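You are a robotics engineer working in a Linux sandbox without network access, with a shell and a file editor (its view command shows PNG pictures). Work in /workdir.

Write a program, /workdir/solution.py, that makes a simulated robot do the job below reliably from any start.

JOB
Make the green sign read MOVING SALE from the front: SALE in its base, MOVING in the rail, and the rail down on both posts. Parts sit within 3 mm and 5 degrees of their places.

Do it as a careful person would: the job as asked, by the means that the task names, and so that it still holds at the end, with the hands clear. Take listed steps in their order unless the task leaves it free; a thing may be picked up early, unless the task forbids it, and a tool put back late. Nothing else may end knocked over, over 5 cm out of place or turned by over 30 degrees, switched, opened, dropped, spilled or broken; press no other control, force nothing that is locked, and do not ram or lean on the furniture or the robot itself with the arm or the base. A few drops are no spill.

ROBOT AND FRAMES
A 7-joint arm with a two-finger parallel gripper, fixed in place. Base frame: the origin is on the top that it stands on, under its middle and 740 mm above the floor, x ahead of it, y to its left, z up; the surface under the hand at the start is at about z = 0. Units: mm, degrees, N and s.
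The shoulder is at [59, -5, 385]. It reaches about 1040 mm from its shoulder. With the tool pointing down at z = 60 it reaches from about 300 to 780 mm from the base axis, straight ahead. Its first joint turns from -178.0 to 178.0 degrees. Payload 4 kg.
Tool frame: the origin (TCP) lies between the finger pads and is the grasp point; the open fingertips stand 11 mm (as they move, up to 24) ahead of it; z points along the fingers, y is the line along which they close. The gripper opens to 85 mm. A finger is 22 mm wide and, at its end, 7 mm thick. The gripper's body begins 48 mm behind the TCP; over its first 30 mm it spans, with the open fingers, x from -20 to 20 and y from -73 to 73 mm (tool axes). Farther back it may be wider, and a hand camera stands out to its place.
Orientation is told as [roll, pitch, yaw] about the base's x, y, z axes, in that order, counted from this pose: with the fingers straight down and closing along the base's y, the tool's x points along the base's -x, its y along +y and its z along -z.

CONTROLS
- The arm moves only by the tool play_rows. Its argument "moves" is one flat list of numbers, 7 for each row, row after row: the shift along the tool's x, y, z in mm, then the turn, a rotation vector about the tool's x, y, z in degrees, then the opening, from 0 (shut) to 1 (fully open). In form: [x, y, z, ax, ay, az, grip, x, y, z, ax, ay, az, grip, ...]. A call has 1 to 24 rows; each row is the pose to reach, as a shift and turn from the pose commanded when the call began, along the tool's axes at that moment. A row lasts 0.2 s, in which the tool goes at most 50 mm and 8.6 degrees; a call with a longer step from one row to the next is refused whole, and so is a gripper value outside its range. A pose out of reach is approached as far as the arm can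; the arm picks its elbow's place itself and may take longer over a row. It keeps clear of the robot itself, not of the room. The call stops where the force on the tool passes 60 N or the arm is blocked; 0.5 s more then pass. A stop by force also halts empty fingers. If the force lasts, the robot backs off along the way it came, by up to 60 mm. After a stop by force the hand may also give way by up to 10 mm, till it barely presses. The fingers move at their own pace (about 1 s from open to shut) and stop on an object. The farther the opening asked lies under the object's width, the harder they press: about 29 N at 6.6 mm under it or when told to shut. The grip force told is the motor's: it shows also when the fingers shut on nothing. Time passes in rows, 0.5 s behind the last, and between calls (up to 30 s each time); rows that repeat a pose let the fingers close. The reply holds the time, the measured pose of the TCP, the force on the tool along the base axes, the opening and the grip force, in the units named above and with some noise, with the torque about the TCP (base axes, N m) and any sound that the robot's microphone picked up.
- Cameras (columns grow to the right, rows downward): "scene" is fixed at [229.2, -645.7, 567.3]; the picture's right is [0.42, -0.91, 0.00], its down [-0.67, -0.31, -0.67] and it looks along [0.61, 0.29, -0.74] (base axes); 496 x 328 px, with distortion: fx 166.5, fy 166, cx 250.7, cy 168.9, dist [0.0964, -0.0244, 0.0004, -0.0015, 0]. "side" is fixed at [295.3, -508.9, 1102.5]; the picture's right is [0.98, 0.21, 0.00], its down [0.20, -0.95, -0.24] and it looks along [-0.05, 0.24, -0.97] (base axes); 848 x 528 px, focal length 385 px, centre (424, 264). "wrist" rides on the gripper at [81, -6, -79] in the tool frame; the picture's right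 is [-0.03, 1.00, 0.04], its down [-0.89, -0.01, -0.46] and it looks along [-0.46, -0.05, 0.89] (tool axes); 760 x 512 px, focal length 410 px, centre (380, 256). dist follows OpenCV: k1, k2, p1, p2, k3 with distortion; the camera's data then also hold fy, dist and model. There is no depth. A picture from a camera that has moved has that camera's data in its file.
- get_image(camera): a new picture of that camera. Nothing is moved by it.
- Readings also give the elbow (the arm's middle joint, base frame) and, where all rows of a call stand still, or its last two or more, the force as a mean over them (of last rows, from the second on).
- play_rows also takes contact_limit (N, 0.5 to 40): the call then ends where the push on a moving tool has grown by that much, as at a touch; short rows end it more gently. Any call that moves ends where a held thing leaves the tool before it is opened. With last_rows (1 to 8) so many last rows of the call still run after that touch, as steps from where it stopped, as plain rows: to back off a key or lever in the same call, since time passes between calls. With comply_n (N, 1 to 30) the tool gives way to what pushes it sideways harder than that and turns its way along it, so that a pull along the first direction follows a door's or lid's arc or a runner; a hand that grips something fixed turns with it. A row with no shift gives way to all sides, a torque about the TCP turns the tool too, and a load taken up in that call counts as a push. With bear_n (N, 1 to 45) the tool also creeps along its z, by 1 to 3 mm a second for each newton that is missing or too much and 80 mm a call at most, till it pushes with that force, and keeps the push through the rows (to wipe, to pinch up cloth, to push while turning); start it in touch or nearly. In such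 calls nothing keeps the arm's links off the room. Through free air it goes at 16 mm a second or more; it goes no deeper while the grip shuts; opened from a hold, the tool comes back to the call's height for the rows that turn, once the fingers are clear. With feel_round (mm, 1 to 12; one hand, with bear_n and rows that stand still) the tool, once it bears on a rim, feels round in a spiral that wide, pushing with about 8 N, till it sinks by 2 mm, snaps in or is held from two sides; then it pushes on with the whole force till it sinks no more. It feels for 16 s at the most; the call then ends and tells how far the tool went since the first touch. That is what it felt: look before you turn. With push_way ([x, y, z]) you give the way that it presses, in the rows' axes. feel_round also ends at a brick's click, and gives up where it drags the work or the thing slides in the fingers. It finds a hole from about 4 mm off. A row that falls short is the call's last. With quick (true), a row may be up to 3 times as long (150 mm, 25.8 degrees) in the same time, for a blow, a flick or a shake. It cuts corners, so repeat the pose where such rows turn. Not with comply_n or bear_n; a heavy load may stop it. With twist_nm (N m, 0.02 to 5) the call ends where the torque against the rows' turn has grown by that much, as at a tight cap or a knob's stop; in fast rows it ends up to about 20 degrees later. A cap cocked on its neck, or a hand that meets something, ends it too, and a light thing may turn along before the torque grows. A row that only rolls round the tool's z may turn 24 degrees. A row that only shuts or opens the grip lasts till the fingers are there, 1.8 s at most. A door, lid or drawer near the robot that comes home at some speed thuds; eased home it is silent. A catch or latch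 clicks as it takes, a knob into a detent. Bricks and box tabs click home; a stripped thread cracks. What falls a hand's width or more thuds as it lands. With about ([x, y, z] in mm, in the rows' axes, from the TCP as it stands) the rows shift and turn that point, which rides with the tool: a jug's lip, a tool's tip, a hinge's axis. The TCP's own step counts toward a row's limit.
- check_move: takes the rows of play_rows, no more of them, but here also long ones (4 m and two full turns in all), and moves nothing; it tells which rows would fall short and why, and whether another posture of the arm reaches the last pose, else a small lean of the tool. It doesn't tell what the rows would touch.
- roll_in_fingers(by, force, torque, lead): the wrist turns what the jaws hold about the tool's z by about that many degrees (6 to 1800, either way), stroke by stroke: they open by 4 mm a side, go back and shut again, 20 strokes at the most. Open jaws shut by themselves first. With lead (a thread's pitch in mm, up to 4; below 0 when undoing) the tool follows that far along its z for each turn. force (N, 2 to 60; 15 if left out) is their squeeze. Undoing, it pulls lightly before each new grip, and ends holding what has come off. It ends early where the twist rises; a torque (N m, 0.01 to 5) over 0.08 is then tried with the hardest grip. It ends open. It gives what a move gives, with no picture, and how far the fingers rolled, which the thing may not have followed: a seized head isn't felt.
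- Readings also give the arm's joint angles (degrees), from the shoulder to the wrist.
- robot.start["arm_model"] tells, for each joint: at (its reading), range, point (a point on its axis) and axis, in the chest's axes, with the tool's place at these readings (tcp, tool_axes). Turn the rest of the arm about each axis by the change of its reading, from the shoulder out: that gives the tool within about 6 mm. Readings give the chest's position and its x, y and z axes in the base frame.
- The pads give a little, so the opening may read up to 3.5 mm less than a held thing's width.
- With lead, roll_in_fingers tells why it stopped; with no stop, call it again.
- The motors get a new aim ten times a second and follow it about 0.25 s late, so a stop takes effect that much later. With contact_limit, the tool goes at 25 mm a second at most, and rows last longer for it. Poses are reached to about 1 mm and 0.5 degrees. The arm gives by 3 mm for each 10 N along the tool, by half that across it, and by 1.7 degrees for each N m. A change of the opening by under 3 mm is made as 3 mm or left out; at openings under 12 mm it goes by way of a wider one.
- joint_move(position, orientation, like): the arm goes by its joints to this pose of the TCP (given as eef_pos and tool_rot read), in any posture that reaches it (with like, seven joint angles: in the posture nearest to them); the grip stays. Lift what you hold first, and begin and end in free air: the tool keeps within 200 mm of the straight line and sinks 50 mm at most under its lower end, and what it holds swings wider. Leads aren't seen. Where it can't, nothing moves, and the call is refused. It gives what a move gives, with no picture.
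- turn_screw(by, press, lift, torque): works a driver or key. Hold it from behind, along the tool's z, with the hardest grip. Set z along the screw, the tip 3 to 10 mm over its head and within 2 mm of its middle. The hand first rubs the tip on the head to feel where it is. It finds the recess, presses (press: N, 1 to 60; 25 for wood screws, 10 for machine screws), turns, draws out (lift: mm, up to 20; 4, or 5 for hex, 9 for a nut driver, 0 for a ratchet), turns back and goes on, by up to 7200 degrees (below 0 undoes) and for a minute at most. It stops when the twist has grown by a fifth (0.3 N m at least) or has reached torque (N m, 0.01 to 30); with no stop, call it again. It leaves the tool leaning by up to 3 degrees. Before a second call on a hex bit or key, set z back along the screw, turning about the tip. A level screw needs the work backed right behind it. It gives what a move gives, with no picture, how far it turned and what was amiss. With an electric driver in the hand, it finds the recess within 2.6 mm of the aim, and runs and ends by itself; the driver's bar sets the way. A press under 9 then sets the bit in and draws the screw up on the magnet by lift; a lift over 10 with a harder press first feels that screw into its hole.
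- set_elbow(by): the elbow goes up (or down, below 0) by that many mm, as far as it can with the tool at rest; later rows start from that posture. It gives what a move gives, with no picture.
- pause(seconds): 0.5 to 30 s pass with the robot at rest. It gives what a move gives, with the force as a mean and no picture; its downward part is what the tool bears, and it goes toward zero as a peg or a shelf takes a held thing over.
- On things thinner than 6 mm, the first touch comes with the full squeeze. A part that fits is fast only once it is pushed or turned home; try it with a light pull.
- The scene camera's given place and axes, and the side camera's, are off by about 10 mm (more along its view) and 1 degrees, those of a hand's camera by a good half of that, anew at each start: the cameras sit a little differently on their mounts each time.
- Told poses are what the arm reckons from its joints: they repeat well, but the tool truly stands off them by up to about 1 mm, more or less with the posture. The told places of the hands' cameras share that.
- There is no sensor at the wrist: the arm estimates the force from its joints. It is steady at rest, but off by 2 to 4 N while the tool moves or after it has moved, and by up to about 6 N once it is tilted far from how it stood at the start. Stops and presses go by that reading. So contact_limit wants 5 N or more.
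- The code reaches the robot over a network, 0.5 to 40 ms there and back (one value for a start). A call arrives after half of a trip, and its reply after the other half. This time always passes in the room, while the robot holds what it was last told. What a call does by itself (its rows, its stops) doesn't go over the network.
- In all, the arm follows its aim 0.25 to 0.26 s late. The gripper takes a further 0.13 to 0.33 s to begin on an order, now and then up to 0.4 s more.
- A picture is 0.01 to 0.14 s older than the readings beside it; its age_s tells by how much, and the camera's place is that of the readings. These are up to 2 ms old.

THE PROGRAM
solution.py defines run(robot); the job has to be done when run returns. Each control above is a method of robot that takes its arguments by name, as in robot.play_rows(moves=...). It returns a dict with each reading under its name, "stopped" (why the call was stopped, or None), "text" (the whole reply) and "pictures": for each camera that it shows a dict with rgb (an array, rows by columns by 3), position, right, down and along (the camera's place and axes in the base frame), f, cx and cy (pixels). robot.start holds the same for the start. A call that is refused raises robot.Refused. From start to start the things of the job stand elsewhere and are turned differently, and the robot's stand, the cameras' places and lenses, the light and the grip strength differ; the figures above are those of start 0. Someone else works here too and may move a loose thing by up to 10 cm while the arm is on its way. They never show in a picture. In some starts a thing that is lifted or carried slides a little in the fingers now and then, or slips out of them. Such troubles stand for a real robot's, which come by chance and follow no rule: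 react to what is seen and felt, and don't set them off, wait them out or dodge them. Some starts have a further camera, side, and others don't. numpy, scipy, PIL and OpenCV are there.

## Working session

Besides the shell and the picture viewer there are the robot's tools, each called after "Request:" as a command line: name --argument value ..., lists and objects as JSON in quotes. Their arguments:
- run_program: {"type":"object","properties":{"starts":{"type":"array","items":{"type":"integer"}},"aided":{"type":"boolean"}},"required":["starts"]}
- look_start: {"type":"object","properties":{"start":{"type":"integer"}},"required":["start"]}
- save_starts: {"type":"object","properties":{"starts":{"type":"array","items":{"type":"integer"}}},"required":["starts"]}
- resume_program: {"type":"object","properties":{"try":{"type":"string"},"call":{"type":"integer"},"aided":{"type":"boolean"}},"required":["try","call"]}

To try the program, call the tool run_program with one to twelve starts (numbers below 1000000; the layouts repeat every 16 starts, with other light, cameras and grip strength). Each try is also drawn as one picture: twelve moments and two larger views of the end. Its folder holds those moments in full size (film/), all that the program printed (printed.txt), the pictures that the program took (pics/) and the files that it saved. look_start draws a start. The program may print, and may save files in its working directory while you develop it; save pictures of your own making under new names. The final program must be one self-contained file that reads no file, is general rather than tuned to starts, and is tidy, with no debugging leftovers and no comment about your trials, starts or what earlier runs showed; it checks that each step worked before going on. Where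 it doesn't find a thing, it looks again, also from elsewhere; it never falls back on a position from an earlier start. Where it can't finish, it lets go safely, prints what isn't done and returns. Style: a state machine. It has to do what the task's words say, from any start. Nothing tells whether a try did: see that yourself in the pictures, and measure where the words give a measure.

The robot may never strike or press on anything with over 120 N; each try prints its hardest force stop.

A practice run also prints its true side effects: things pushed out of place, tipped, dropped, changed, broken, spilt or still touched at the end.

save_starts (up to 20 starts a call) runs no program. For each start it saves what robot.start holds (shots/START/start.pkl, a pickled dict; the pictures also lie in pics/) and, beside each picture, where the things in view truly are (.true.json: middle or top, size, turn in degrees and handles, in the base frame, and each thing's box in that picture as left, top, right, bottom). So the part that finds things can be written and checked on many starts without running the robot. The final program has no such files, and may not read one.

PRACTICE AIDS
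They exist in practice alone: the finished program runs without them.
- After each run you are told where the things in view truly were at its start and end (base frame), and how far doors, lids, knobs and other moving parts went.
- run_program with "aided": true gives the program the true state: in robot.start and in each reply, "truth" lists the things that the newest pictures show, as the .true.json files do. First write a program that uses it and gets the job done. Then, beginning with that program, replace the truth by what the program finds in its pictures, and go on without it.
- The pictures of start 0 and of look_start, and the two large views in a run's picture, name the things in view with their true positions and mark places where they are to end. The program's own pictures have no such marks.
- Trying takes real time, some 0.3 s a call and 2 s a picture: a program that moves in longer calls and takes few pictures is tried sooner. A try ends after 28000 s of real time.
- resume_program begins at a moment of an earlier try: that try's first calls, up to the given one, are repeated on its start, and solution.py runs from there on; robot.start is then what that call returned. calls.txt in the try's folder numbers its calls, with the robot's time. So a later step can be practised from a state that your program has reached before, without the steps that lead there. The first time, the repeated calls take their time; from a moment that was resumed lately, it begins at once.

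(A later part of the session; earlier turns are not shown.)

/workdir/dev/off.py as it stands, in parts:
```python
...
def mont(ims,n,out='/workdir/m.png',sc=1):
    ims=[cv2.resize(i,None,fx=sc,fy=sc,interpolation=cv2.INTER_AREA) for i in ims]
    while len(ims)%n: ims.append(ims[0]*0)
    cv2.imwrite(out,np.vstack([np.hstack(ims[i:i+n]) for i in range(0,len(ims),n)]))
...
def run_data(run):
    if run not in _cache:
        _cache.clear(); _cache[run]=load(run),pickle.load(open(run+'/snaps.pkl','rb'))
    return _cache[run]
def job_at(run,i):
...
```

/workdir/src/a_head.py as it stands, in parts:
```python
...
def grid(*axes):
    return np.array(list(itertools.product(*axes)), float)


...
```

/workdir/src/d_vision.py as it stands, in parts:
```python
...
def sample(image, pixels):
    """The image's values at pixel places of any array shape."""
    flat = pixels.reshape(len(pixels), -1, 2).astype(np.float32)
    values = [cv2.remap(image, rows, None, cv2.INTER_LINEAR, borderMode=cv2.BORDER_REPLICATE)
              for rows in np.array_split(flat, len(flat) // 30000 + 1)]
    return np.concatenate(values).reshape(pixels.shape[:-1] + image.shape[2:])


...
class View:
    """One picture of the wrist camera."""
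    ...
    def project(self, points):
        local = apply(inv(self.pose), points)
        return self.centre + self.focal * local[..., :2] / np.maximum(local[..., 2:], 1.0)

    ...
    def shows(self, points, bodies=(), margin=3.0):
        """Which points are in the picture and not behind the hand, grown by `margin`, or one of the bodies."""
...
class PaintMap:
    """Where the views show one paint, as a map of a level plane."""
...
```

```bash
cd /workdir && cat src/g_job.py
```

```text
# ---------------------------------------------------------------- handling parts

HOVER = 75.0
PALM = 48.0
FEEL_STEPS = [(0, 0), (0, 0), (2, 0), (-2, 0), (0, 1.6), (0, -1.6), (4, 0), (-4, 0),
              (2, 1.6), (-2, 1.6), (2, -1.6), (-2, -1.6)]

# A tool pose in a part's frame, the part's width there, and how awkward it is.
Grasp = namedtuple("Grasp", "pose width cost")


def note(*a): pass  #dbg


def opening_for(width):
    return min(width + 24.0, FULL_GAP)


def face_grasps(scale):
    """Grasps of a tile from above, by its faces."""
    pivot = shift(z=TILE_SIZE[2] * scale - 12.0)
    return [Grasp(pivot @ turn(Z * side) @ DOWN @ turn(Y * lean) @ shift(z=-7.0), TILE_SIZE[1] * scale, (lean / 20.0) ** 2)
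            for side, lean in grid([0, 180], np.arange(-45, 46, 5))]


def bare_rail_grasps(scale):
    """Grasps of the empty rail's middle."""
    width = RAIL_SIZE[1] * scale
    return [Grasp(shift(z=5.0 + 11.0 * abs(np.sin(np.radians(lean)))) @ turn(Z * side) @ DOWN @ turn(Y * lean)
                  @ shift(z=-fingertip(width)), width, (lean / 20.0) ** 2)
            for side, lean in grid([0, 180], np.arange(-45, 46, 5))]


def full_rail_grasps(scale):
    """Grasps of the filled rail's middle: the fingers straddle the tiles, and the palm is just over them."""
    height = (RAIL_SIZE[2] + TILE_SIZE[2]) * scale + 1.0 - PALM
    return [Grasp(shift(z=height) @ turn(Z * side) @ DOWN, RAIL_SIZE[1] * scale, 0.0) for side in (0, 180)]


class Handling(Workplace):
    """Picking parts up and putting them down."""

    def __init__(self, robot):
        super().__init__(robot)
        self.grasp = self.origin = None

    def best_grasp(self, grasps, poses, obstacles):
        """The easiest grasp that is within reach and free at all these poses of the part, or None."""
        best, least = None, np.inf
        for grasp in sorted(grasps, key=lambda grasp: grasp.cost):
            tools = [shift(z=lift) @ pose @ grasp.pose for pose in poses for lift in (0.0, HOVER)]
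            cost = grasp.cost + sum(self.arm.strain(tool) for tool in tools) / 2.0
            if cost < least:
                room = min(clearance([(tool, hand_boxes(opening_for(grasp.width)))], obstacles) for tool in tools)
                cost += max(0.0, 8.0 - room) / 4.0
                if room > 0.5 and cost < least:
                    best, least = grasp._replace(cost=cost), cost
        return best

    def holds(self):
        return self.arm.opening == 0.0 and abs(self.arm.gap - self.grasp.width) < 4.0

    def pick(self, part, landmark, grasp):
        """Shut the fingers on a part, after a last look at it or at the holder that it stands in."""
        arm, self.grasp = self.arm, grasp
        self.travel(shift(z=HOVER) @ part.pose @ grasp.pose)
        self.confirm(landmark)
        arm.set_fingers(opening_for(grasp.width))
        self.move(shift(z=38.0) @ part.pose @ grasp.pose)
        self.move(part.pose @ grasp.pose, step=5.0, contact_limit=9.0)
        arm.set_fingers(0.0)
        if not self.holds():
            raise Trouble("the fingers missed the part")
        view = self.look()
        self.origin = part.pose = part.pose
        self.load, self.grip = part, inv(view.tool) @ part.pose
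        before = self.grip  #dbg
        q = fit(part, [view], self.bodies(), (2.0, 2.0, 0.15, 0.3, 0.1, 0.3), edges=(10, 6, 4, 3), margin=0.0)
        self.grip = inv(view.tool) @ part.pose
        note('  picked %.2f' % q, (inv(before) @ self.grip)[:3, 3], turn_of(inv(before) @ self.grip), 'y', round(self.grip[1, 3], 2), self.arm.gap)  #dbg

    def measure_load(self, view):
        """Find out whether the load has slid in the fingers, and by how much."""
        before = self.grip
        q = fit(self.load, [view], self.bodies(), (3.0, 0.1, 3.0, 0.1, 3.0, 0.1), edges=(10, 6, 4, 3), margin=0.0)
        grip = inv(view.tool) @ self.load.pose
        note('  load %.2f' % q, (inv(before) @ grip)[:3, 3], turn_of(inv(before) @ grip), self.arm.gap)  #dbg
        if difference(before, grip)[0] > 1.5:
            self.grip = grip

    def lower_into(self, place, depth):
        """Lower the load to its place, which it enters by `depth`; where it lands on a rim, try beside that."""
        arm = self.arm
        for x, y in FEEL_STEPS:
            home = place @ shift(x, y) @ inv(self.grip)
            self.move(shift(z=depth + 6.0) @ home, step=20.0, settle=1)
            arm.line(shift(z=-2.5) @ home, step=2.5, contact_limit=16.0)
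            note('  lower', x, y, (inv(place) @ arm.pose @ self.grip)[:3, 3], place[:3, :3].T @ arm.force, bool(arm.reading['stopped']))  #dbg
            if not self.holds():
                raise Trouble("the part has left the fingers")
            self.measure_load(self.look())
            if (arm.pose @ self.grip)[2, 3] - place[2, 3] < 3.0:
                return
        raise Trouble("the part does not go in")

    def let_go(self):
        """Open the fingers and back off upwards."""
        self.load.pose = self.arm.pose @ self.grip
        self.arm.set_fingers(opening_for(self.grasp.width))
        self.load = None
        self.move(shift(z=HOVER) @ self.arm.aim, step=25.0)
        self.arm.set_fingers(FULL_GAP)

    def rail_way(self, rail, start, goal, grasp, height):
        """Tool poses that lift a rail to a height and take it over the goal, or None if that way is not free."""
        ends = [start] + [shift(z=height - pose[2, 3]) @ pose for pose in (start, goal)]
        obstacles = self.obstacles(self.rail)[1:]
        for pose in between(*ends[:2], 6) + between(*ends[1:], 10):
            solids = [(pose, rail.boxes()), (pose @ grasp.pose, hand_boxes(grasp.width))]
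            if self.arm.strain(pose @ grasp.pose) == np.inf or clearance(solids, obstacles) < 5.0:
                return None
        return [pose @ grasp.pose for pose in ends[1:]]


# ---------------------------------------------------------------- the job

State = Enum("State", "SURVEY FIND_FRONT READ_LETTERS CHOOSE FETCH_TILE SEAT_TILE SHIFT_RAIL FETCH_RAIL SEAT_RAIL "
                      "INSPECT RECOVER GIVE_UP DONE")
MOST_TROUBLES = 0


class Job(Handling):
    """The state machine. Each state has a method of its name that returns the next state."""

    def __init__(self, robot):
        super().__init__(robot)
        self.views, self.troubles = [], 0
        self.tile = self.target = None

    def run(self):
        state = State.SURVEY
        while state is not State.DONE:
            note(state.name, self.arm.reading['time_s'])  #dbg
            try:
                state = getattr(self, state.name.lower())()
            except (Trouble, self.arm.robot.Refused) as trouble:
                print(f"{state.name}: {trouble}")
                note('TROUBLE', trouble)  #dbg
                self.troubles += 1
                state = State.RECOVER if self.troubles <= MOST_TROUBLES else State.GIVE_UP

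    def survey(self):
        """Find the base, the rail and the racks, and calibrate the camera on them."""
        self.views = self.overview(0.0)
        find_white(self.views)
        find_fingers(self.views)
        sign = self.find_sign(self.views)
        if not calibrate(self.views, sign, [self.stand, *sign]) > 0.6:
            raise Trouble("the sign's base and rail were not found")
        self.base, self.rail = sign
        self.scale, self.table = self.base.scale, self.base.pose[2, 3]
        self.racks = self.find_racks(self.views)
        self.tiles = [tile for rack in self.racks for tile in rack.tiles]
        return State.FIND_FRONT

    def find_front(self):
        """The front is the long side of the base that bears print."""
        stations = [(0, -150, 260), (0, -120, 250), (60, -120, 250), (-60, -120, 250), (0, -100, 240)]
        views = [self.look_at(apply(side, grid([-70, 0, 70], [-50], [15])), apply(side, stations))
                 for side in (self.base.pose, self.base.pose @ HALF_TURN)]
        q = calibrate(self.views + [view for view in views if view], self.holders(), self.bodies())
        self.scale, self.table = self.base.scale, self.base.pose[2, 3]
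        for tile in self.tiles:
            tile.scale = self.scale
        sides = [self.base.pose, self.base.pose @ HALF_TURN]
        shares = np.nan_to_num([printed_share(view, side, self.scale, self.bodies()) if view else np.nan
                                for view, side in zip(views, sides)], nan=0.2)
        note('front', q, shares, self.scale, self.table, self.eye.mount[:3, 3], views[0].focal)  #dbg
        if abs(shares[0] - shares[1]) < 0.1:
            raise Trouble("the sign's front was not made out")
        self.base.pose = sides[int(np.argmax(shares))]
        if self.rail.pose[:3, 0] @ self.base.pose[:3, 0] < 0:
            self.rail.pose = self.rail.pose @ HALF_TURN
        return State.READ_LETTERS

    def read_faces(self, holder, backwards):
        """Look at a holder from its front or back; for each tile with a letter there, its likeness to LETTERS."""
        side, half = holder.pose @ turn(Z * 180.0 * backwards), holder.shape.slots[-1] + 23.0
        stations = np.array([(0, -115, 225), (0, -85, 220), (70, -100, 220), (-70, -100, 220), (130, -80, 200),
                             (-130, -80, 200), (0, -150, 300), (0, -110, 300)]) * max(1.0, half / 140.0)
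        corners = grid(np.linspace(-half, half, 7), [-6], holder.shape.size[2] + np.array([3, 58]))
        view = self.look_at(apply(side, corners), apply(side, stations))
        if view is None:
            return {}
        self.confirm(holder, view)
        scores = {}
        for tile in filter(None, holder.tiles):
            ink, seen = face_ink(view, holder.seat(tile.slot) @ turn(Z * 180.0 * backwards), self.scale, self.bodies())
            if seen.mean() > 0.8 and ink.mean() > 0.04 and likeness(ink).max() > 0.7:
                scores[tile] = likeness(ink)
        note('  read', [(LETTERS[s.argmax()], round(float(s.max()), 2)) for s in scores.values()])  #dbg
        return scores

    def read_letters(self):
        """Find each tile's letter and the way that it faces."""
        scores = {}
        for toward in (1.0, -1.0):
            for rack in sorted(self.racks, key=lambda rack: toward * heading(rack.pose[:3, 3])):
                if not all(tile in scores for tile in rack.tiles):
                    backwards = toward * rack.pose[:3, 1] @ self.base.pose[:3, 1] > 0
                    for tile, score in self.read_faces(rack, backwards).items():
                        scores[tile], tile.backwards = score, backwards
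        if len(scores) < len(LETTERS):
            raise Trouble("not all letters could be read")
        for tile, column in zip(scores, linear_sum_assignment(list(scores.values()), maximize=True)[1]):
            tile.letter = LETTERS[column]
        return State.CHOOSE

    def tile_of(self, letter):
        return next(tile for tile in self.tiles if tile.letter == letter)

    def rail_place(self):
        return self.base.pose @ shift(z=POST_SHOULDER * self.scale)

    def rail_is_up(self):
        return difference(self.rail.pose, self.rail_place())[0] < 3.0

    def plan_rail_lift(self, pose):
        """Grasp and way that take the filled rail from a pose to over the posts, or None."""
        full = Body(self.rail.shape, pose, self.scale)
        full.tiles = [self.tile_of(letter) for letter in RAIL_WORD]
        grasp = self.best_grasp(full_rail_grasps(self.scale), [pose, self.rail_place()], self.obstacles(self.rail))
        way = grasp and self.rail_way(full, pose, self.rail_place(), grasp, self.table + PIN_TOP * self.scale + 12.0)
        return way and (grasp, way)

    def suits_filling(self, pose):
        """Whether the rail, lying at a pose, can take all its tiles and then be lifted onto the posts."""
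        rail = Body(self.rail.shape, pose, self.scale)
        if not self.plan_rail_lift(pose):
            return False
        for slot, tile in enumerate(map(self.tile_of, RAIL_WORD)):
            obstacles = self.obstacles(self.rail) + [(pose, rail.boxes())]
            if not self.best_grasp(face_grasps(self.scale), [tile.pose, rail.seat(slot)], obstacles):
                return False
            rail.tiles[slot] = tile
        return True

    def choose(self):
        """The next step: SALE into the base, MOVING into the rail, the rail onto the posts."""
        for holder, word in ((self.base, BASE_WORD), (self.rail, RAIL_WORD)):
            if holder is self.rail and not any(holder.tiles) and not self.suits_filling(holder.pose):
                return State.SHIFT_RAIL
            for slot, letter in enumerate(word):
                if not holder.tiles[slot]:
                    self.tile, self.target = self.tile_of(letter), (holder, slot)
                    return State.FETCH_TILE
        return State.INSPECT

    def fetch_tile(self):
        tile, (holder, slot), arm = self.tile, self.target, self.arm
        grasp = self.best_grasp(face_grasps(self.scale), [tile.pose, holder.seat(slot)], self.obstacles())
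        if grasp is None:
            raise Trouble("no grasp is within reach")
        note('TILE', tile.letter, grasp.cost, arm.joints(tile.pose @ grasp.pose), arm.joints(holder.seat(slot) @ grasp.pose), 'lean', np.degrees(np.arcsin(grasp.pose[2, 0])))  #dbg
        self.pick(tile, tile.holder, grasp)
        self.move(shift(z=20.0) @ arm.aim, step=7.0)
        return State.SEAT_TILE

    def seat_tile(self):
        holder, slot = self.target
        self.rise()
        self.travel(shift(z=HOVER + 10.0) @ holder.seat(slot) @ inv(self.grip))
        view = self.look()
        self.measure_load(view)
        self.confirm(holder, view)
        self.lower_into(holder.seat(slot), TENON_SIZE[2] * self.scale)
        self.let_go()
        self.tile.put(holder, slot)
        self.confirm(holder)
        return State.CHOOSE

    def shift_rail(self):
        """Lay the empty rail where the arm can fill it and lift it."""
        rail, toward_base = self.rail, turn_of(inv(self.rail.pose) @ self.base.pose)[2]
        steps = grid(np.arange(-200, 201, 40), np.arange(-300, 301, 20), [0.0, toward_base])
        for x, y, yaw in sorted(steps, key=norm):
            spot = rail.pose @ flat_pose(x, y, 0.0, yaw)
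            if (self.over_table(apply(spot, rail.boxes()[0]))
                    and clearance([(spot, rail.boxes())], self.obstacles(rail)[1:]) > 20.0
                    and all(self.plan_rail_lift(spot @ shift(y=off)) for off in (-10.0, 10.0)) and self.suits_filling(spot)):
                grasp = self.best_grasp(bare_rail_grasps(self.scale), [rail.pose, spot], self.obstacles(rail))
                ways = [grasp and self.rail_way(rail, rail.pose, spot, grasp, self.table + lift) for lift in (15.0, 160.0)]
                if any(ways):
                    break
        else:
            raise Trouble("there is no room to fill the rail")
        note('SHIFT', x, y, yaw, grasp.cost, [bool(w) for w in ways])  #dbg
        self.pick(rail, rail, grasp)
        for pose in next(filter(None, ways)):
            self.move(pose, step=15.0)
        self.lower_into(spot, 4.0)
        self.let_go()
        rail.pose = spot
        self.confirm(rail)
        return State.CHOOSE

    def fetch_rail(self):
        plan = self.plan_rail_lift(self.rail.pose)
        if not plan:
            raise Trouble("the rail cannot be lifted from where it lies")
        grasp, way = plan
        self.pick(self.rail, self.rail, grasp)
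        self.move(shift(z=8.0) @ self.arm.aim, step=4.0)
        self.move(way[0], step=30.0, settle=1)
        return State.SEAT_RAIL

    def seat_rail(self):
        view = self.look()
        self.measure_load(view)
        self.confirm(self.base, view)
        self.lower_into(self.rail_place(), (PIN_TOP - POST_SHOULDER) * self.scale + 4.0)
        self.let_go()
        self.rail.pose = self.rail_place()
        return State.INSPECT

    def inspect(self):
        """Read both words from the front."""
        for holder, word in ((self.base, BASE_WORD), (self.rail, RAIL_WORD)):
            if "".join(LETTERS[score.argmax()] for score in self.read_faces(holder, False).values()) != word:
                raise Trouble(f"{word} cannot be read")
        if not self.rail_is_up():
            return State.FETCH_RAIL
        print("The sign reads MOVING SALE.")
        return State.DONE

    def give_up(self):
        self.arm.robot.get_image(camera='scene')
        self.look()
        return State.DONE


def run(robot):
    Job(robot).run()
```

```bash
cd /workdir && cat build.sh dev/off.py dev/snap.py dev/rec.py /tmp/h.py; cat dev/anom.py; ls runs | tail -40
```

```text
#!/bin/bash
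cd /workdir
if [ "$1" = final ]; then cat src/*.py | grep -v '#dbg' | python3 -c "import sys,re; sys.stdout.write(re.sub(r'\n{4,}','\n\n\n',sys.stdin.read()))" > solution.py; else cat src/*.py $1 dev/snap.py dev/rec.py > solution.py; fi
python3 -m py_compile solution.py; rm -rf __pycache__; wc -l solution.py
"""offline helpers"""
import pickle,glob,json,sys,os,time
for _f in sorted(glob.glob('/workdir/src/*.py')): exec(compile(open(_f).read(),_f,'exec'))
np.set_printoptions(precision=2, suppress=True, linewidth=170)
def load(run):
    L=pickle.load(open(f'{run}/log.pkl','rb')); files={c:sorted(glob.glob(f'{run}/pics/*_{c}.png'),key=lambda f:int(os.path.basename(f).split('_')[0])) for c in('wrist','scene','side')}
    for n,kw,r in L:
        if isinstance(r,dict):
            for c,p in r['pictures'].items():
                if p.get('png') is not None: p['rgb']=cv2.imdecode(p['png'],1)[:,:,::-1]
                elif files[c]: p['file']=files[c].pop(0); p['rgb']=cv2.imread(p['file'])[:,:,::-1]
    return L
def views_of(run):
    L=load(run)
    class R: start=L[0][2]
    arm=Arm(R); eye=Eye(arm); V=[]; gap=85; T={}
    for n,kw,r in L:
        if not isinstance(r,dict): continue
        gap=r.get('finger_gap',gap)
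        if n=='get_image' and 'wrist' in r['pictures']:
            V.append(View(eye,r['pictures']['wrist'],gap)); V[-1].truth=r.get('truth')
        if len(V)<=8:
            for t in r.get('truth',[]): T[(t['name'],round(t['centre'][0]/5),round(t['centre'][1]/5))]=t
    return eye,V,list(T.values())
def draw(view,traces,k=1,img=None):
    im=cv2.resize(np.clip(view.image[:,:,::-1],0,255).astype(np.uint8),None,fx=k,fy=k,interpolation=cv2.INTER_CUBIC) if img is None else img
    for t in traces:
        if t.view is not view: continue
        px=t.pixels_of(t.edges['point']*t.body.scale); e=np.abs(((px-t.found)*t.normal).sum(1))
        for p,v,ee in zip(px,t.valid,e):
            cv2.circle(im,tuple(int(round(((c+.5)*k-.5)*8)) for c in p),7,(0,255,255) if v and ee<1 else (0,0,255),-1,cv2.LINE_AA,3)
    return im
def mont(ims,n,out='/workdir/m.png',sc=1):
    ims=[cv2.resize(i,None,fx=sc,fy=sc,interpolation=cv2.INTER_AREA) for i in ims]
    while len(ims)%n: ims.append(ims[0]*0)
    cv2.imwrite(out,np.vstack([np.hstack(ims[i:i+n]) for i in range(0,len(ims),n)]))
_cache={}
def run_data(run):
    if run not in _cache:
        _cache.clear(); _cache[run]=load(run),pickle.load(open(run+'/snaps.pkl','rb'))
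    return _cache[run]
def job_at(run,i):
    L,S=run_data(run); s=S[i]
    class R: start=L[0][2]
    j=Job(R); j.eye.mount=s['mount']; j.eye.white=s['white']; j.table=s['table']; j.scale=s['scale']
    H=[Body({4:base_shape,6:rail_shape}.get(n,lambda:rack_shape(n))(),p,j.scale) for n,p in s['holders']]
    if H: j.base,j.rail,*j.racks=H
    for letter,h,slot,back,pose in s['tiles']:
        t=Tile(j.scale); t.letter=letter; t.pose=pose; j.tiles.append(t)
        if h is not None: t.put(H[h],slot,back)
    j.load=None if s['load'] is None else j.rail if s['load']=='rail' else j.tiles[s['load']]
    j.grip=s['grip']; j.grasp=s['grasp'] and Grasp(*s['grasp'][:3])
    if s['target']: j.target=(H[s['target'][0]],s['target'][1])
    if s['tile'] is not None: j.tile=j.tiles[s['tile']]
    j.arm.reading=s['reading']; j.arm.aim=j.arm.pose; j.arm.opening=s['opening']
    v=View(j.eye,L[i][2]['pictures']['wrist'],j.arm.gap); v.truth=L[i][2].get('truth')
    return j,v
def plan_map(j,extra=(),k=0.45):
    im=np.full((int(1500*k),int(1150*k),3),255,np.uint8)
    P=lambda p:np.round(np.stack([(p[...,0]+150)*k,(750-p[...,1])*k],-1)).astype(np.int32)
    cv2.circle(im,tuple(P(j.arm.shoulder).tolist()),int(260*k),(200,200,200))
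    for (pose,boxes),c in [(o,(0,0,0)) for o in j.obstacles(j)[1:]]+[(e,(0,0,255)) for e in extra]:
        for b in boxes: cv2.polylines(im,[cv2.convexHull(P(apply(pose,grid(*b.T))))],True,c)
    return im
def _snap(job):
    H=job.holders() if job.base else []
    H=[job.base,job.rail,*job.racks] if job.base else []
    return dict(mount=job.eye.mount.copy(),white=job.eye.white.copy(),table=job.table,scale=job.scale,
        holders=[(len(h.tiles),h.pose.copy()) for h in H],
        tiles=[(t.letter,H.index(t.holder) if t.holder else None,t.slot,t.backwards,None if t.pose is None else t.pose.copy()) for t in job.tiles],
        load=None if job.load is None else ('rail' if job.load is job.rail else job.tiles.index(job.load)),
        grip=None if job.grip is None else job.grip.copy(),grasp=tuple(job.grasp) if getattr(job,'grasp',None) else None,
        target=(H.index(job.target[0]),job.target[1]) if getattr(job,'target',None) else None,
        tile=job.tiles.index(job.tile) if getattr(job,'tile',None) in job.tiles else None,
        reading={k:v for k,v in job.arm.reading.items() if k!='pictures'},opening=job.arm.opening,
        caller=[f.name for f in __import__('traceback').extract_stack()[-7:-2]])


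# ---- development recorder
import pickle as _pickle, time as _time, traceback as _tb
np.set_printoptions(precision=2, suppress=True, linewidth=170)
_REC=[]
class _Rec:
    def __init__(s, robot):
        s._r=robot; s.start=robot.start; s.Refused=robot.Refused; s._log=[('start',{},s._pack(robot.start))]
    def _pack(s,r):
        r=dict(r); r['pictures']={c:{**p,'rgb':None} for c,p in r.get('pictures',{}).items()}; return r
    def __getattr__(s,name):
        def call(**kw):
            try: r=getattr(s._r,name)(**kw)
            except s.Refused as e:
                s._log.append((name,kw,str(e))); note('      >> REFUSED',name,e); raise
            s._log.append((name,kw,s._pack(r)))
            x=[l for l in r['text'].split('\n') if not l.startswith(_KNOWN)]
            x=[l for l in x if "changed by as much" not in l]
            if x: note('      >>',' | '.join(x)[:200])
            return r
        return call
_run=run
def run(robot):
    r=_Rec(robot); _REC.append(r); t=_time.time()
    try: _run(r)
    finally:
        _pickle.dump(r._log,open('log.pkl','wb')); _pickle.dump(_SNAPS,open('snaps.pkl','wb')); print('real %.0f s cpu %.0f s'%(_time.time()-t,_time.process_time()))
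_KNOWN=('time_s','eef_pos','tool_rot','force','mean force','wrist_torque','finger_gap','grip_force','joint angles','elbow','joints allow','chest ','taken')
_out=open('notes.txt','w')
def note(*a):
    print(len(_REC[0]._log)-1,*[round(float(x),3) if isinstance(x,(float,np.floating)) else x for x in a],file=_out,flush=True)
_SNAPS={}
_look0=Workplace.look
def _look(self):
    v=_look0(self); _SNAPS[len(_REC[0]._log)-1]=_snap(self); return v
Workplace.look=_look
exec(open('dev/off.py').read())
def slid_grip(view, load, grip, others):
    down = view.tool[2, :3] * [-1.0, 0.0, -1.0]
    steps = grid(np.arange(-14.0, 26.0, 0.5), np.arange(-3.0, 3.1, 0.5), np.arange(-9.0, 9.1, 0.75))
    pads = shift(z=fingertip(view.gap) - 12.0)
    grips = pads @ many_poses(steps[:, :1] * down + steps[:, 1:2] * np.cross(Y, down), steps[:, 2:] * Y) @ inv(pads) @ grip
    edges = Trace(view, load, others, False, 0.0).edges
    across = np.abs(edges["along"] @ grip[1, :3]) > 0.7
    edges, weights = np.concatenate([edges[across], edges[~across][::4]]), None
    support, seen = view.edge_support(edges, load.scale, view.tool @ grips, 1.2)
    scores = np.where(seen, support, 0.5).sum(axis=1) - np.abs(steps) @ [0.06, 0.5, 0.2]
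    k=np.argmax(scores); k0=np.argmin(np.abs(steps).sum(1))
    return grips[k], steps[k], scores[k]-scores[k0]
if __name__=='__main__':
  E=[]
  for run in sys.argv[1:]:
    L,S=run_data(run); print(run); g0=None; n=0
    for i,s in S.items():
        if not isinstance(s['load'],int): g0=None; continue
        j,v=job_at(run,i)
        if g0 is None: g0=j.grip; n=0
        n+=1
        if n>3: continue
        j.load.pose=v.tool@g0
        t0=time.time(); g,st,gain=slid_grip(v,j.load,g0,j.bodies()); dt=time.time()-t0
        c0=apply(v.tool@g0,[0,0,25*j.scale]); c=apply(v.tool@g,[0,0,25*j.scale])
        T=min([t for t in v.truth if t['name']=='letter tile'],key=lambda t:norm(t['centre']-c0))
        M=(v.tool@g0)[:3,:3].T; e0=M@(T['centre']-c0); e=M@(T['centre']-c)
        E.append([n,*e0,*e])
        if norm(e0)>2 or norm(e)>1.7: print(' ',i,n,'true slide',e0,'err',e,'tilt',T['tilt'],'%.1f'%angle_between((v.tool@g)[:3,2],Z),st,'gain %.1f'%gain,'%.1fs'%dt)
  E=np.array(E); m=norm(E[:,1:4])<2; print(E[m].std(0),E[m].mean(0))
"""list jumps in the truth: moved things, slides in the hand"""
import sys,pickle,numpy as np
from scipy.spatial.transform import Rotation as R
np.set_printoptions(precision=1,suppress=True)
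for run in sys.argv[1:]:
    L=pickle.load(open(run+'/log.pkl','rb')); print('==',run,len(L))
    last={}; held=None; racks=[]
    for i,(n,kw,r) in enumerate(L):
        if not isinstance(r,dict) or 'truth' not in r: continue
        T=r['truth']
        holding='eef_pos' in r and r['grip_force']>10 and r['finger_gap']>5
        for t in T:
            c=np.array(t['centre'])
            if t['name'] in('sign base','sign rail'):
                k=t['name']
                if k in last and np.linalg.norm(c-last[k][0])>2.5 and abs(c[2]-last[k][0][2])<2 and not holding: print(i,n,k,'moved',last[k],'->',c,t['yaw'])
                last[k]=(c,t['yaw'],i)
            if t['name']=='tile rack':
                if not any(np.linalg.norm(c-x)<2.5 for x in racks):
                    racks.append(c)
                    if len(racks)>4: print(i,n,'rack new',c,t['yaw'],racks)
        if 'eef_pos' not in r: continue
        if holding:
            p=np.array(r['eef_pos']); M=R.from_euler('xyz',r['tool_rot'],degrees=True).as_matrix()
            name='sign rail' if r['finger_gap']>25 and r['finger_gap']<40 else 'letter tile'
            C=[t for t in T if t['name']==name]
            if not C: continue
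            t=min(C,key=lambda t:np.linalg.norm(t['centre']-p)); rel=M.T@(t['centre']-p)
            if held is not None and (np.linalg.norm(rel-held[0])>2.5): print(i,n,'t',r['time_s'],name,'in hand',held[0],'->',rel,'tilt',held[1],t['tilt'],'gap',r['finger_gap'],r['grip_force'],'z',p[2],r['tool_rot'])
            held=(rel,t['tilt'])
        else: held=None
        if 'left the tool' in r['text'] or 'sound' in r['text'] or 'hear' in r['text']: print(i,n,r['time_s'],r['text'].split('\n')[-2:],r['eef_pos'],r['finger_gap'],r['grip_force'])
002_start1
003_start0
004_start0
005_start1
006_start1
007_start1
008_start10
008_start11
008_start14
008_start6
008_start7
011_start10
011_start13
011_start9
012_start3
013_start0
013_start1
013_start10
013_start11
013_start12
013_start2
013_start4
013_start5
013_start6
013_start7
013_start8
013_start9
014_start0
014_start1
014_start11
014_start12
014_start13
014_start14
014_start15
014_start20
014_start22
014_start3
014_start5
014_start9
```

```bash
cd /workdir && ls runs/014_start13 runs/014_start13/film; tail -20 runs/014_start13/notes.txt; cat runs/014_start0/notes.txt | head -120; ls runs/014_start13/pics | tail -5
```

```text
runs/014_start13:
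calls.txt
film
film.png
log.pkl
notes.txt
pics
printed.txt
snaps.pkl
solution.py

runs/014_start13/film:
00_0s.png
01_16s.png
02_26s.png
03_41s.png
04_56s.png
05_69s.png
06_89s.png
07_102s.png
08_121s.png
09_139s.png
10_155s.png
11_155s.png
46 TILE S 0.13 [-22.39  43.57   0.   124.18 -19.63  14.44 125.14] [  54.2    47.08    0.    106.33    5.27   30.9  -151.84] lean 5.0
51   confirm 198.0 1.00 [ 0.23 -0.32 -0.1 ] [ 0.   -0.    0.06]
56   picked 0.95 [-0.15 -0.16 -0.01] [-0.18  0.   -0.12] y 0.04 12.0
57 SEAT_TILE 104.7
62   load 0.98 [-0.64 -0.03 -0.41] [-0.    0.21 -0.02] 12.0
62   confirm 430.0 0.88 [-0.21  0.62  0.12] [0.   0.   0.01]
64   lower 0 0 [0.16 0.37 9.32] [ 3.54 -0.62  1.2 ] True
65   load 0.95 [-0.67 -0.02 -0.42] [ 0.    0.21 -0.02] 12.0
67   lower 0 0 [ 0.1  -0.33  0.02] [ 2.41 -0.07  5.8 ] False
68   load 0.98 [-0.73 -0.03 -0.37] [ 0.    0.33 -0.02] 12.0
72   confirm 430.0 0.93 [-0.6  -0.69 -0.06] [ 0.01 -0.   -0.2 ]
72 CHOOSE 134.2
72 FETCH_TILE 134.2
72 TILE A 0.004 [  54.72   74.8     0.     35.98    0.     69.22 -132.54] [ 47.54  43.23   0.   119.31   0.02  17.45  39.24] lean -0.0
76   confirm 198.0 1.00 [ 0.46 -0.05  0.01] [-0.   -0.    0.02]
81   picked 0.92 [-0.53 -0.38 -0.01] [ 0.03 -0.    0.07] y 0.0 12.0
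82 SEAT_TILE 147.8
84       >> heard: thud | stopped: the held thing left the tool; the commanded pose is now the measured one
84 TROUBLE the arm did not arrive (the held thing left the tool; the commanded pose is now the measured one)
84 GIVE_UP 155.0
0 SURVEY 0.0
19   rack 3 0.957 (np.float32(0.57259226), np.float64(470.0), np.float64(-616.0), np.float64(93.0))
19   rack 3 0.646 (np.float32(0.5631286), np.float64(442.0), np.float64(68.0), np.float64(135.0))
19   rack 2 0.927 (np.float32(0.6870792), np.float64(306.0), np.float64(8.0), np.float64(87.0))
19   rack 2 0.862 (np.float32(0.52952397), np.float64(310.0), np.float64(-656.0), np.float64(69.0))
19 FIND_FRONT 30.9
26 front 0.889 [0.   0.53] 0.987 0.196 [ 89.73  -3.58 -87.9 ] 409.6
26 READ_LETTERS 50.1
30   confirm 132.0 1.00 [-1.4  -3.89 -0.1 ] [ 0.   -0.   -0.01]
30   read [('E', 0.95)]
34   confirm 198.0 0.77 [-0.06  0.14 -0.01] [-0.    0.   -0.15]
34   read [('I', 0.99), ('N', 0.94)]
38   confirm 132.0 1.00 [-0.49  0.02 -0.03] [-0.    0.   -0.24]
38   read [('O', 0.97), ('L', 0.98)]
42   confirm 198.0 0.96 [-0.82  3.29  0.05] [-0.    0.    0.21]
42   read [('M', 0.97), ('A', 0.98), ('G', 0.96)]
47   confirm 198.0 0.93 [-1.46 -0.51 -0.02] [ 0.   -0.   -0.59]
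47   read [('S', 0.96)]
51   confirm 132.0 0.93 [-0.63 -0.53 -0.04] [ 0.   -0.   -0.68]
51   read [('V', 0.96)]
51 CHOOSE 92.1
51 FETCH_TILE 92.1
51 TILE S 0.521 [-53.99  74.44   0.    37.     6.34  60.35 -36.31] [ -30.57   41.68    0.    127.07   53.82   10.94 -114.86] lean 10.0
55   confirm 198.0 0.91 [0.73 0.07 0.06] [0.   0.   0.57]
60   picked 0.91 [ 1.01 -0.02 -0.02] [ 0.14 -0.    0.23] y -0.09 12.0
61 SEAT_TILE 106.9
65   load 0.96 [-0.69 -0.07 -0.95] [ 0.02  0.12 -0.02] 12.0
65   confirm 430.0 0.84 [ 0.03  0.6  -0.03] [ 0.   -0.   -0.01]
67   lower 0 0 [-0.05  0.37  0.2 ] [-2.3 -0.1  8.2] False
68   load 0.96 [-0.64 -0.07 -0.63] [ 0.02  0.16 -0.01] 12.0
72   confirm 430.0 0.91 [-0.61  0.09  0.05] [-0.01 -0.    0.04]
72 CHOOSE 123.5
72 FETCH_TILE 123.5
72 TILE A 0.001 [ 10.38  44.08   0.   118.25  -0.    17.67 -56.48] [-44.33  43.78   0.   114.98   0.02  21.25 131.86] lean -0.0
76   confirm 198.0 1.00 [-0.4  -0.82  0.07] [ 0.   -0.   -0.04]
81   picked 0.94 [-0.42 -0.18 -0.01] [ 0.04 -0.    0.18] y -0.0 12.0
82 SEAT_TILE 135.4
86   load 0.94 [ 1.08  0.01 -0.58] [ 0.01 -0.57 -0.  ] 12.0
86   confirm 430.0 0.96 [ 0.7  -0.47  0.08] [-0.01  0.   -0.09]
88   lower 0 0 [ 0.33  0.41 -0.08] [-0.9   0.06  4.9 ] False
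89   load 0.92 [ 0.55  0.   -0.19] [-0.   -0.27  0.01] 12.0
93   confirm 430.0 0.94 [ 0.11 -0.07 -0.03] [-0.01  0.01 -0.  ]
93 CHOOSE 156.7
93 FETCH_TILE 156.7
93 TILE L 2.026 [ 30.44  44.87   0.   135.61  57.32  19.74  -1.17] [-57.77  54.43   0.    89.18 -13.96  53.88 -24.79] lean -20.0
98   confirm 132.0 0.94 [ 0.17  0.13 -0.05] [-0.   -0.    0.01]
103   picked 0.82 [-0.41 -0.06 -0.02] [0.07 0.   0.23] y 0.16 12.0
104 SEAT_TILE 172.6
109   load 0.90 [ 0.12 -0.02 -0.54] [ 0.03 -0.57  0.02] 12.0
109   confirm 430.0 0.89 [ 0.98  0.15 -0.04] [0.   0.   0.03]
111   lower 0 0 [-0.23 -0.3   0.41] [-2.03  0.61  8.1 ] False
112   load 0.90 [-0.17 -0.02 -0.58] [ 0.03 -0.51  0.01] 12.0
116   confirm 430.0 0.99 [-0.33 -0.04  0.07] [-0.    0.   -0.11]
116 CHOOSE 189.4
116 FETCH_TILE 189.4
116 TILE E 0.139 [-69.43  76.14   0.    32.27   3.72  68.02 -44.91] [-56.19  50.84   0.    93.7   -4.64  39.6  147.25] lean 5.0
120   confirm 132.0 0.99 [ 0.4   0.23 -0.07] [-0.    0.    0.57]
125   picked 0.92 [-0.42  0.12 -0.02] [-0.09 -0.01  0.05] y -0.01 12.0
126 SEAT_TILE 202.9
130   load 0.95 [ 0.87 -0.02 -0.68] [ 0.02 -0.38  0.02] 12.0
130   confirm 430.0 0.96 [ 0.32 -0.29  0.01] [0.01 0.   0.07]
132   lower 0 0 [-0.2   0.29  0.11] [-2.79 -0.23  6.3 ] False
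133   load 0.92 [ 0.69 -0.01 -0.63] [ 0.02 -0.22  0.01] 12.0
137   confirm 430.0 0.97 [-0.03 -0.15 -0.1 ] [0.02 0.01 0.06]
137 CHOOSE 224.5
137 FETCH_TILE 224.5
137 TILE M 0.857 [ 12.5   45.33   0.   119.77  61.85  14.51  61.17] [-64.76  43.59   0.   130.42 -16.31  20.65  -6.5 ] lean -15.0
142   confirm 198.0 1.00 [ 0.15  0.62 -0.09] [-0.   -0.   -0.02]
147   picked 0.84 [-0.95  0.15  0.02] [-0.1  -0.02  0.23] y 0.17 12.0
148 SEAT_TILE 238.5
153   load 0.88 [-0.05 -0.   -0.59] [ 0.01 -0.18  0.02] 12.0
153   confirm 420.0 0.87 [ 0.28 -0.67 -0.04] [ 0.   -0.   -0.11]
155   lower 0 0 [0.08 0.29 0.08] [ 0.77 -0.64  7.2 ] False
156   load 0.93 [-0.08 -0.01 -0.54] [ 0.02 -0.36  0.02] 12.0
160   confirm 420.0 0.92 [ 0.29  0.11 -0.05] [-0.01 -0.   -0.14]
160 CHOOSE 257.5
160 FETCH_TILE 257.5
160 TILE O 3.451 [ 18.63  45.25   0.   141.19  86.1   18.54 -19.11] [-69.36  47.39   0.   115.94 -10.39  36.2   -8.72] lean -20.0
165   confirm 132.0 1.00 [ 0.04 -0.5  -0.05] [ 0.   -0.    0.06]
170   picked 0.85 [-0.77  0.18 -0.02] [-0.01  0.    0.15] y 0.1 12.0
171 SEAT_TILE 271.9
176   load 0.86 [-0.38 -0.03 -0.67] [ 0.02 -0.4   0.01] 12.0
176   confirm 420.0 0.95 [ 0.47  0.18 -0.03] [-0.   -0.    0.07]
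178   lower 0 0 [-0.14 -0.08  0.36] [-1.91 -0.12  9.6 ] False
179   load 0.92 [-0.31 -0.03 -0.48] [ 0.02 -0.34  0.  ] 12.0
183   confirm 420.0 0.95 [-0.02  0.22  0.02] [-0.01  0.    0.1 ]
183 CHOOSE 288.6
183 FETCH_TILE 288.6
183 TILE V 0.064 [-68.86  74.4    0.    36.42  -3.61  72.85 -42.45] [-68.11  43.73   0.   120.48  -4.65  20.58 -14.81] lean -5.0
187   confirm 132.0 1.00 [-0.32  0.09 -0.11] [ 0.   -0.   -0.02]
192   picked 0.92 [-0.4   0.53 -0.01] [0.08 0.   0.25] y -0.09 12.0
193 SEAT_TILE 302.4
197   load 0.89 [-0.46 -0.01 -0.21] [-0.    0.59  0.03] 12.0
197   confirm 420.0 0.98 [ 0.34 -0.08 -0.05] [ 0.   -0.    0.04]
199   lower 0 0 [-0.02  0.33 -0.05] [-0.59  0.13  4.9 ] False
200   load 0.99 [-0.22 -0.03 -0.27] [ 0.01 -0.78  0.  ] 12.0
204   confirm 420.0 0.97 [-0.12  0.43  0.12] [-0.01  0.    0.07]
204 CHOOSE 318.8
204 FETCH_TILE 318.8
204 TILE I 1.06 [-54.52  77.68   0.    32.05  13.13  53.93 141.31] [-73.11  53.66   0.    94.    -6.06  51.95  -9.57] lean -20.0
208   confirm 198.0 0.59 [ 2.74  0.91 -0.09] [-0.   -0.    0.09]
213   picked 0.89 [-4.73  0.67  0.02] [ 0.08 -0.02  0.29] y 0.1 12.0
214 SEAT_TILE 337.0
218   load 0.72 [-0.07  0.01 -0.2 ] [ 0.02 -0.29  0.03] 12.0
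218   confirm 420.0 0.89 [ 0.03 -0.15 -0.02] [-0.   -0.   -0.18]
220   lower 0 0 [ 0.12  0.15 -0.13] [-1.79  0.28  7.  ] False
221   load 0.90 [ 0.04 -0.04 -0.06] [ 0.05 -0.24  0.02] 12.0
225   confirm 420.0 0.95 [0.56 0.17 0.04] [-0.01  0.    0.19]
225 CHOOSE 357.3
225 FETCH_TILE 357.3
225 TILE N 0.0 [-53.48  71.64   0.    42.76  -0.    65.6  146.58] [-71.49  47.9    0.   104.76   0.07  27.35 -15.8 ] lean -0.0
229   confirm 198.0 0.99 [-3.   -0.42 -0.04] [ 0.  0. -0.]
234   picked 0.90 [-0.9   0.41  0.02] [ 0.29 -0.02  0.3 ] y 0.05 12.0
235 SEAT_TILE 375.2
239   load 0.93 [ 0.21  0.   -0.29] [0.01 0.45 0.03] 12.0
239   confirm 420.0 0.99 [ 0.19 -0.23 -0.03] [-0.    0.   -0.07]
241   lower 0 0 [ 0.04  0.03 -0.  ] [-2.73 -0.58  8.1 ] False
242   load 0.97 [ 0.6   0.01 -0.3 ] [-0.01  0.24  0.02] 12.0
246   confirm 420.0 1.00 [-0.08  0.14  0.04] [-0.01  0.    0.05]
246 CHOOSE 395.6
100_wrist.png
105_scene.json
105_scene.png
106_wrist.json
106_wrist.png
```

View /workdir/start0/pics/000_side.png

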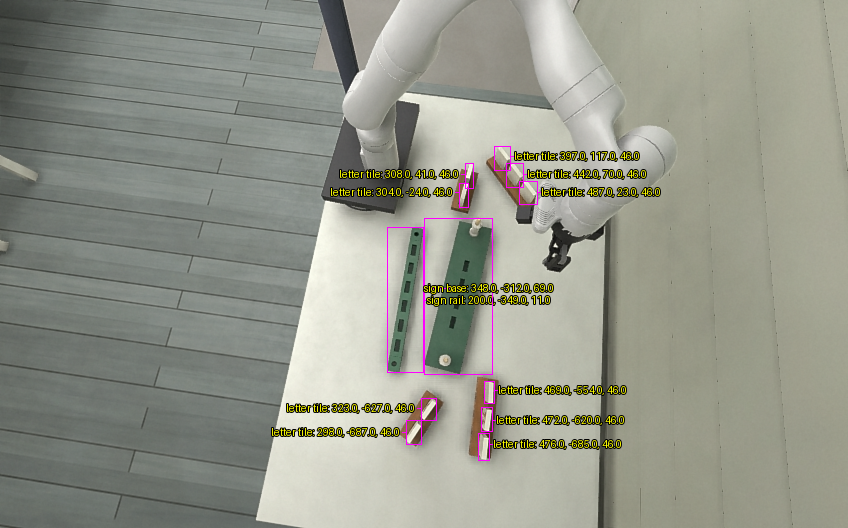

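```bash
cd /workdir && cat > /tmp/t1.py <<'E'
exec(open('dev/off.py').read())
ims=[]
for run in sys.argv[1:]:
    L,S=run_data(run); keys=list(S); j,_=job_at(run,keys[9])
    V=[View(j.eye,L[i][2]['pictures']['wrist'],85) for i in keys[:6]]
    P=grid(PaintMap.XS,PaintMap.YS,[j.table]); tot=np.zeros((len(P),3)); cnt=np.zeros(len(P))
    for v in V:
        s=v.shows(P); px=v.project(P).reshape(len(PaintMap.XS),-1,2)
        tot+=s[:,None]*sample(v.image,px).reshape(-1,3); cnt+=s
    im=(tot/np.maximum(cnt,1)[:,None]).reshape(len(PaintMap.XS),-1,3)[::-1,::-1,::-1].astype(np.uint8).copy()
    cv2.putText(im,run[-7:],(5,20),0,0.6,(0,0,255),2); ims.append(im)
mont(ims,3)
E
python3 /tmp/t1.py runs/014_start{0,1,3,5,9,11,12,13,14} runs/013_start{2,6,7}
```

```text
(no output)
```

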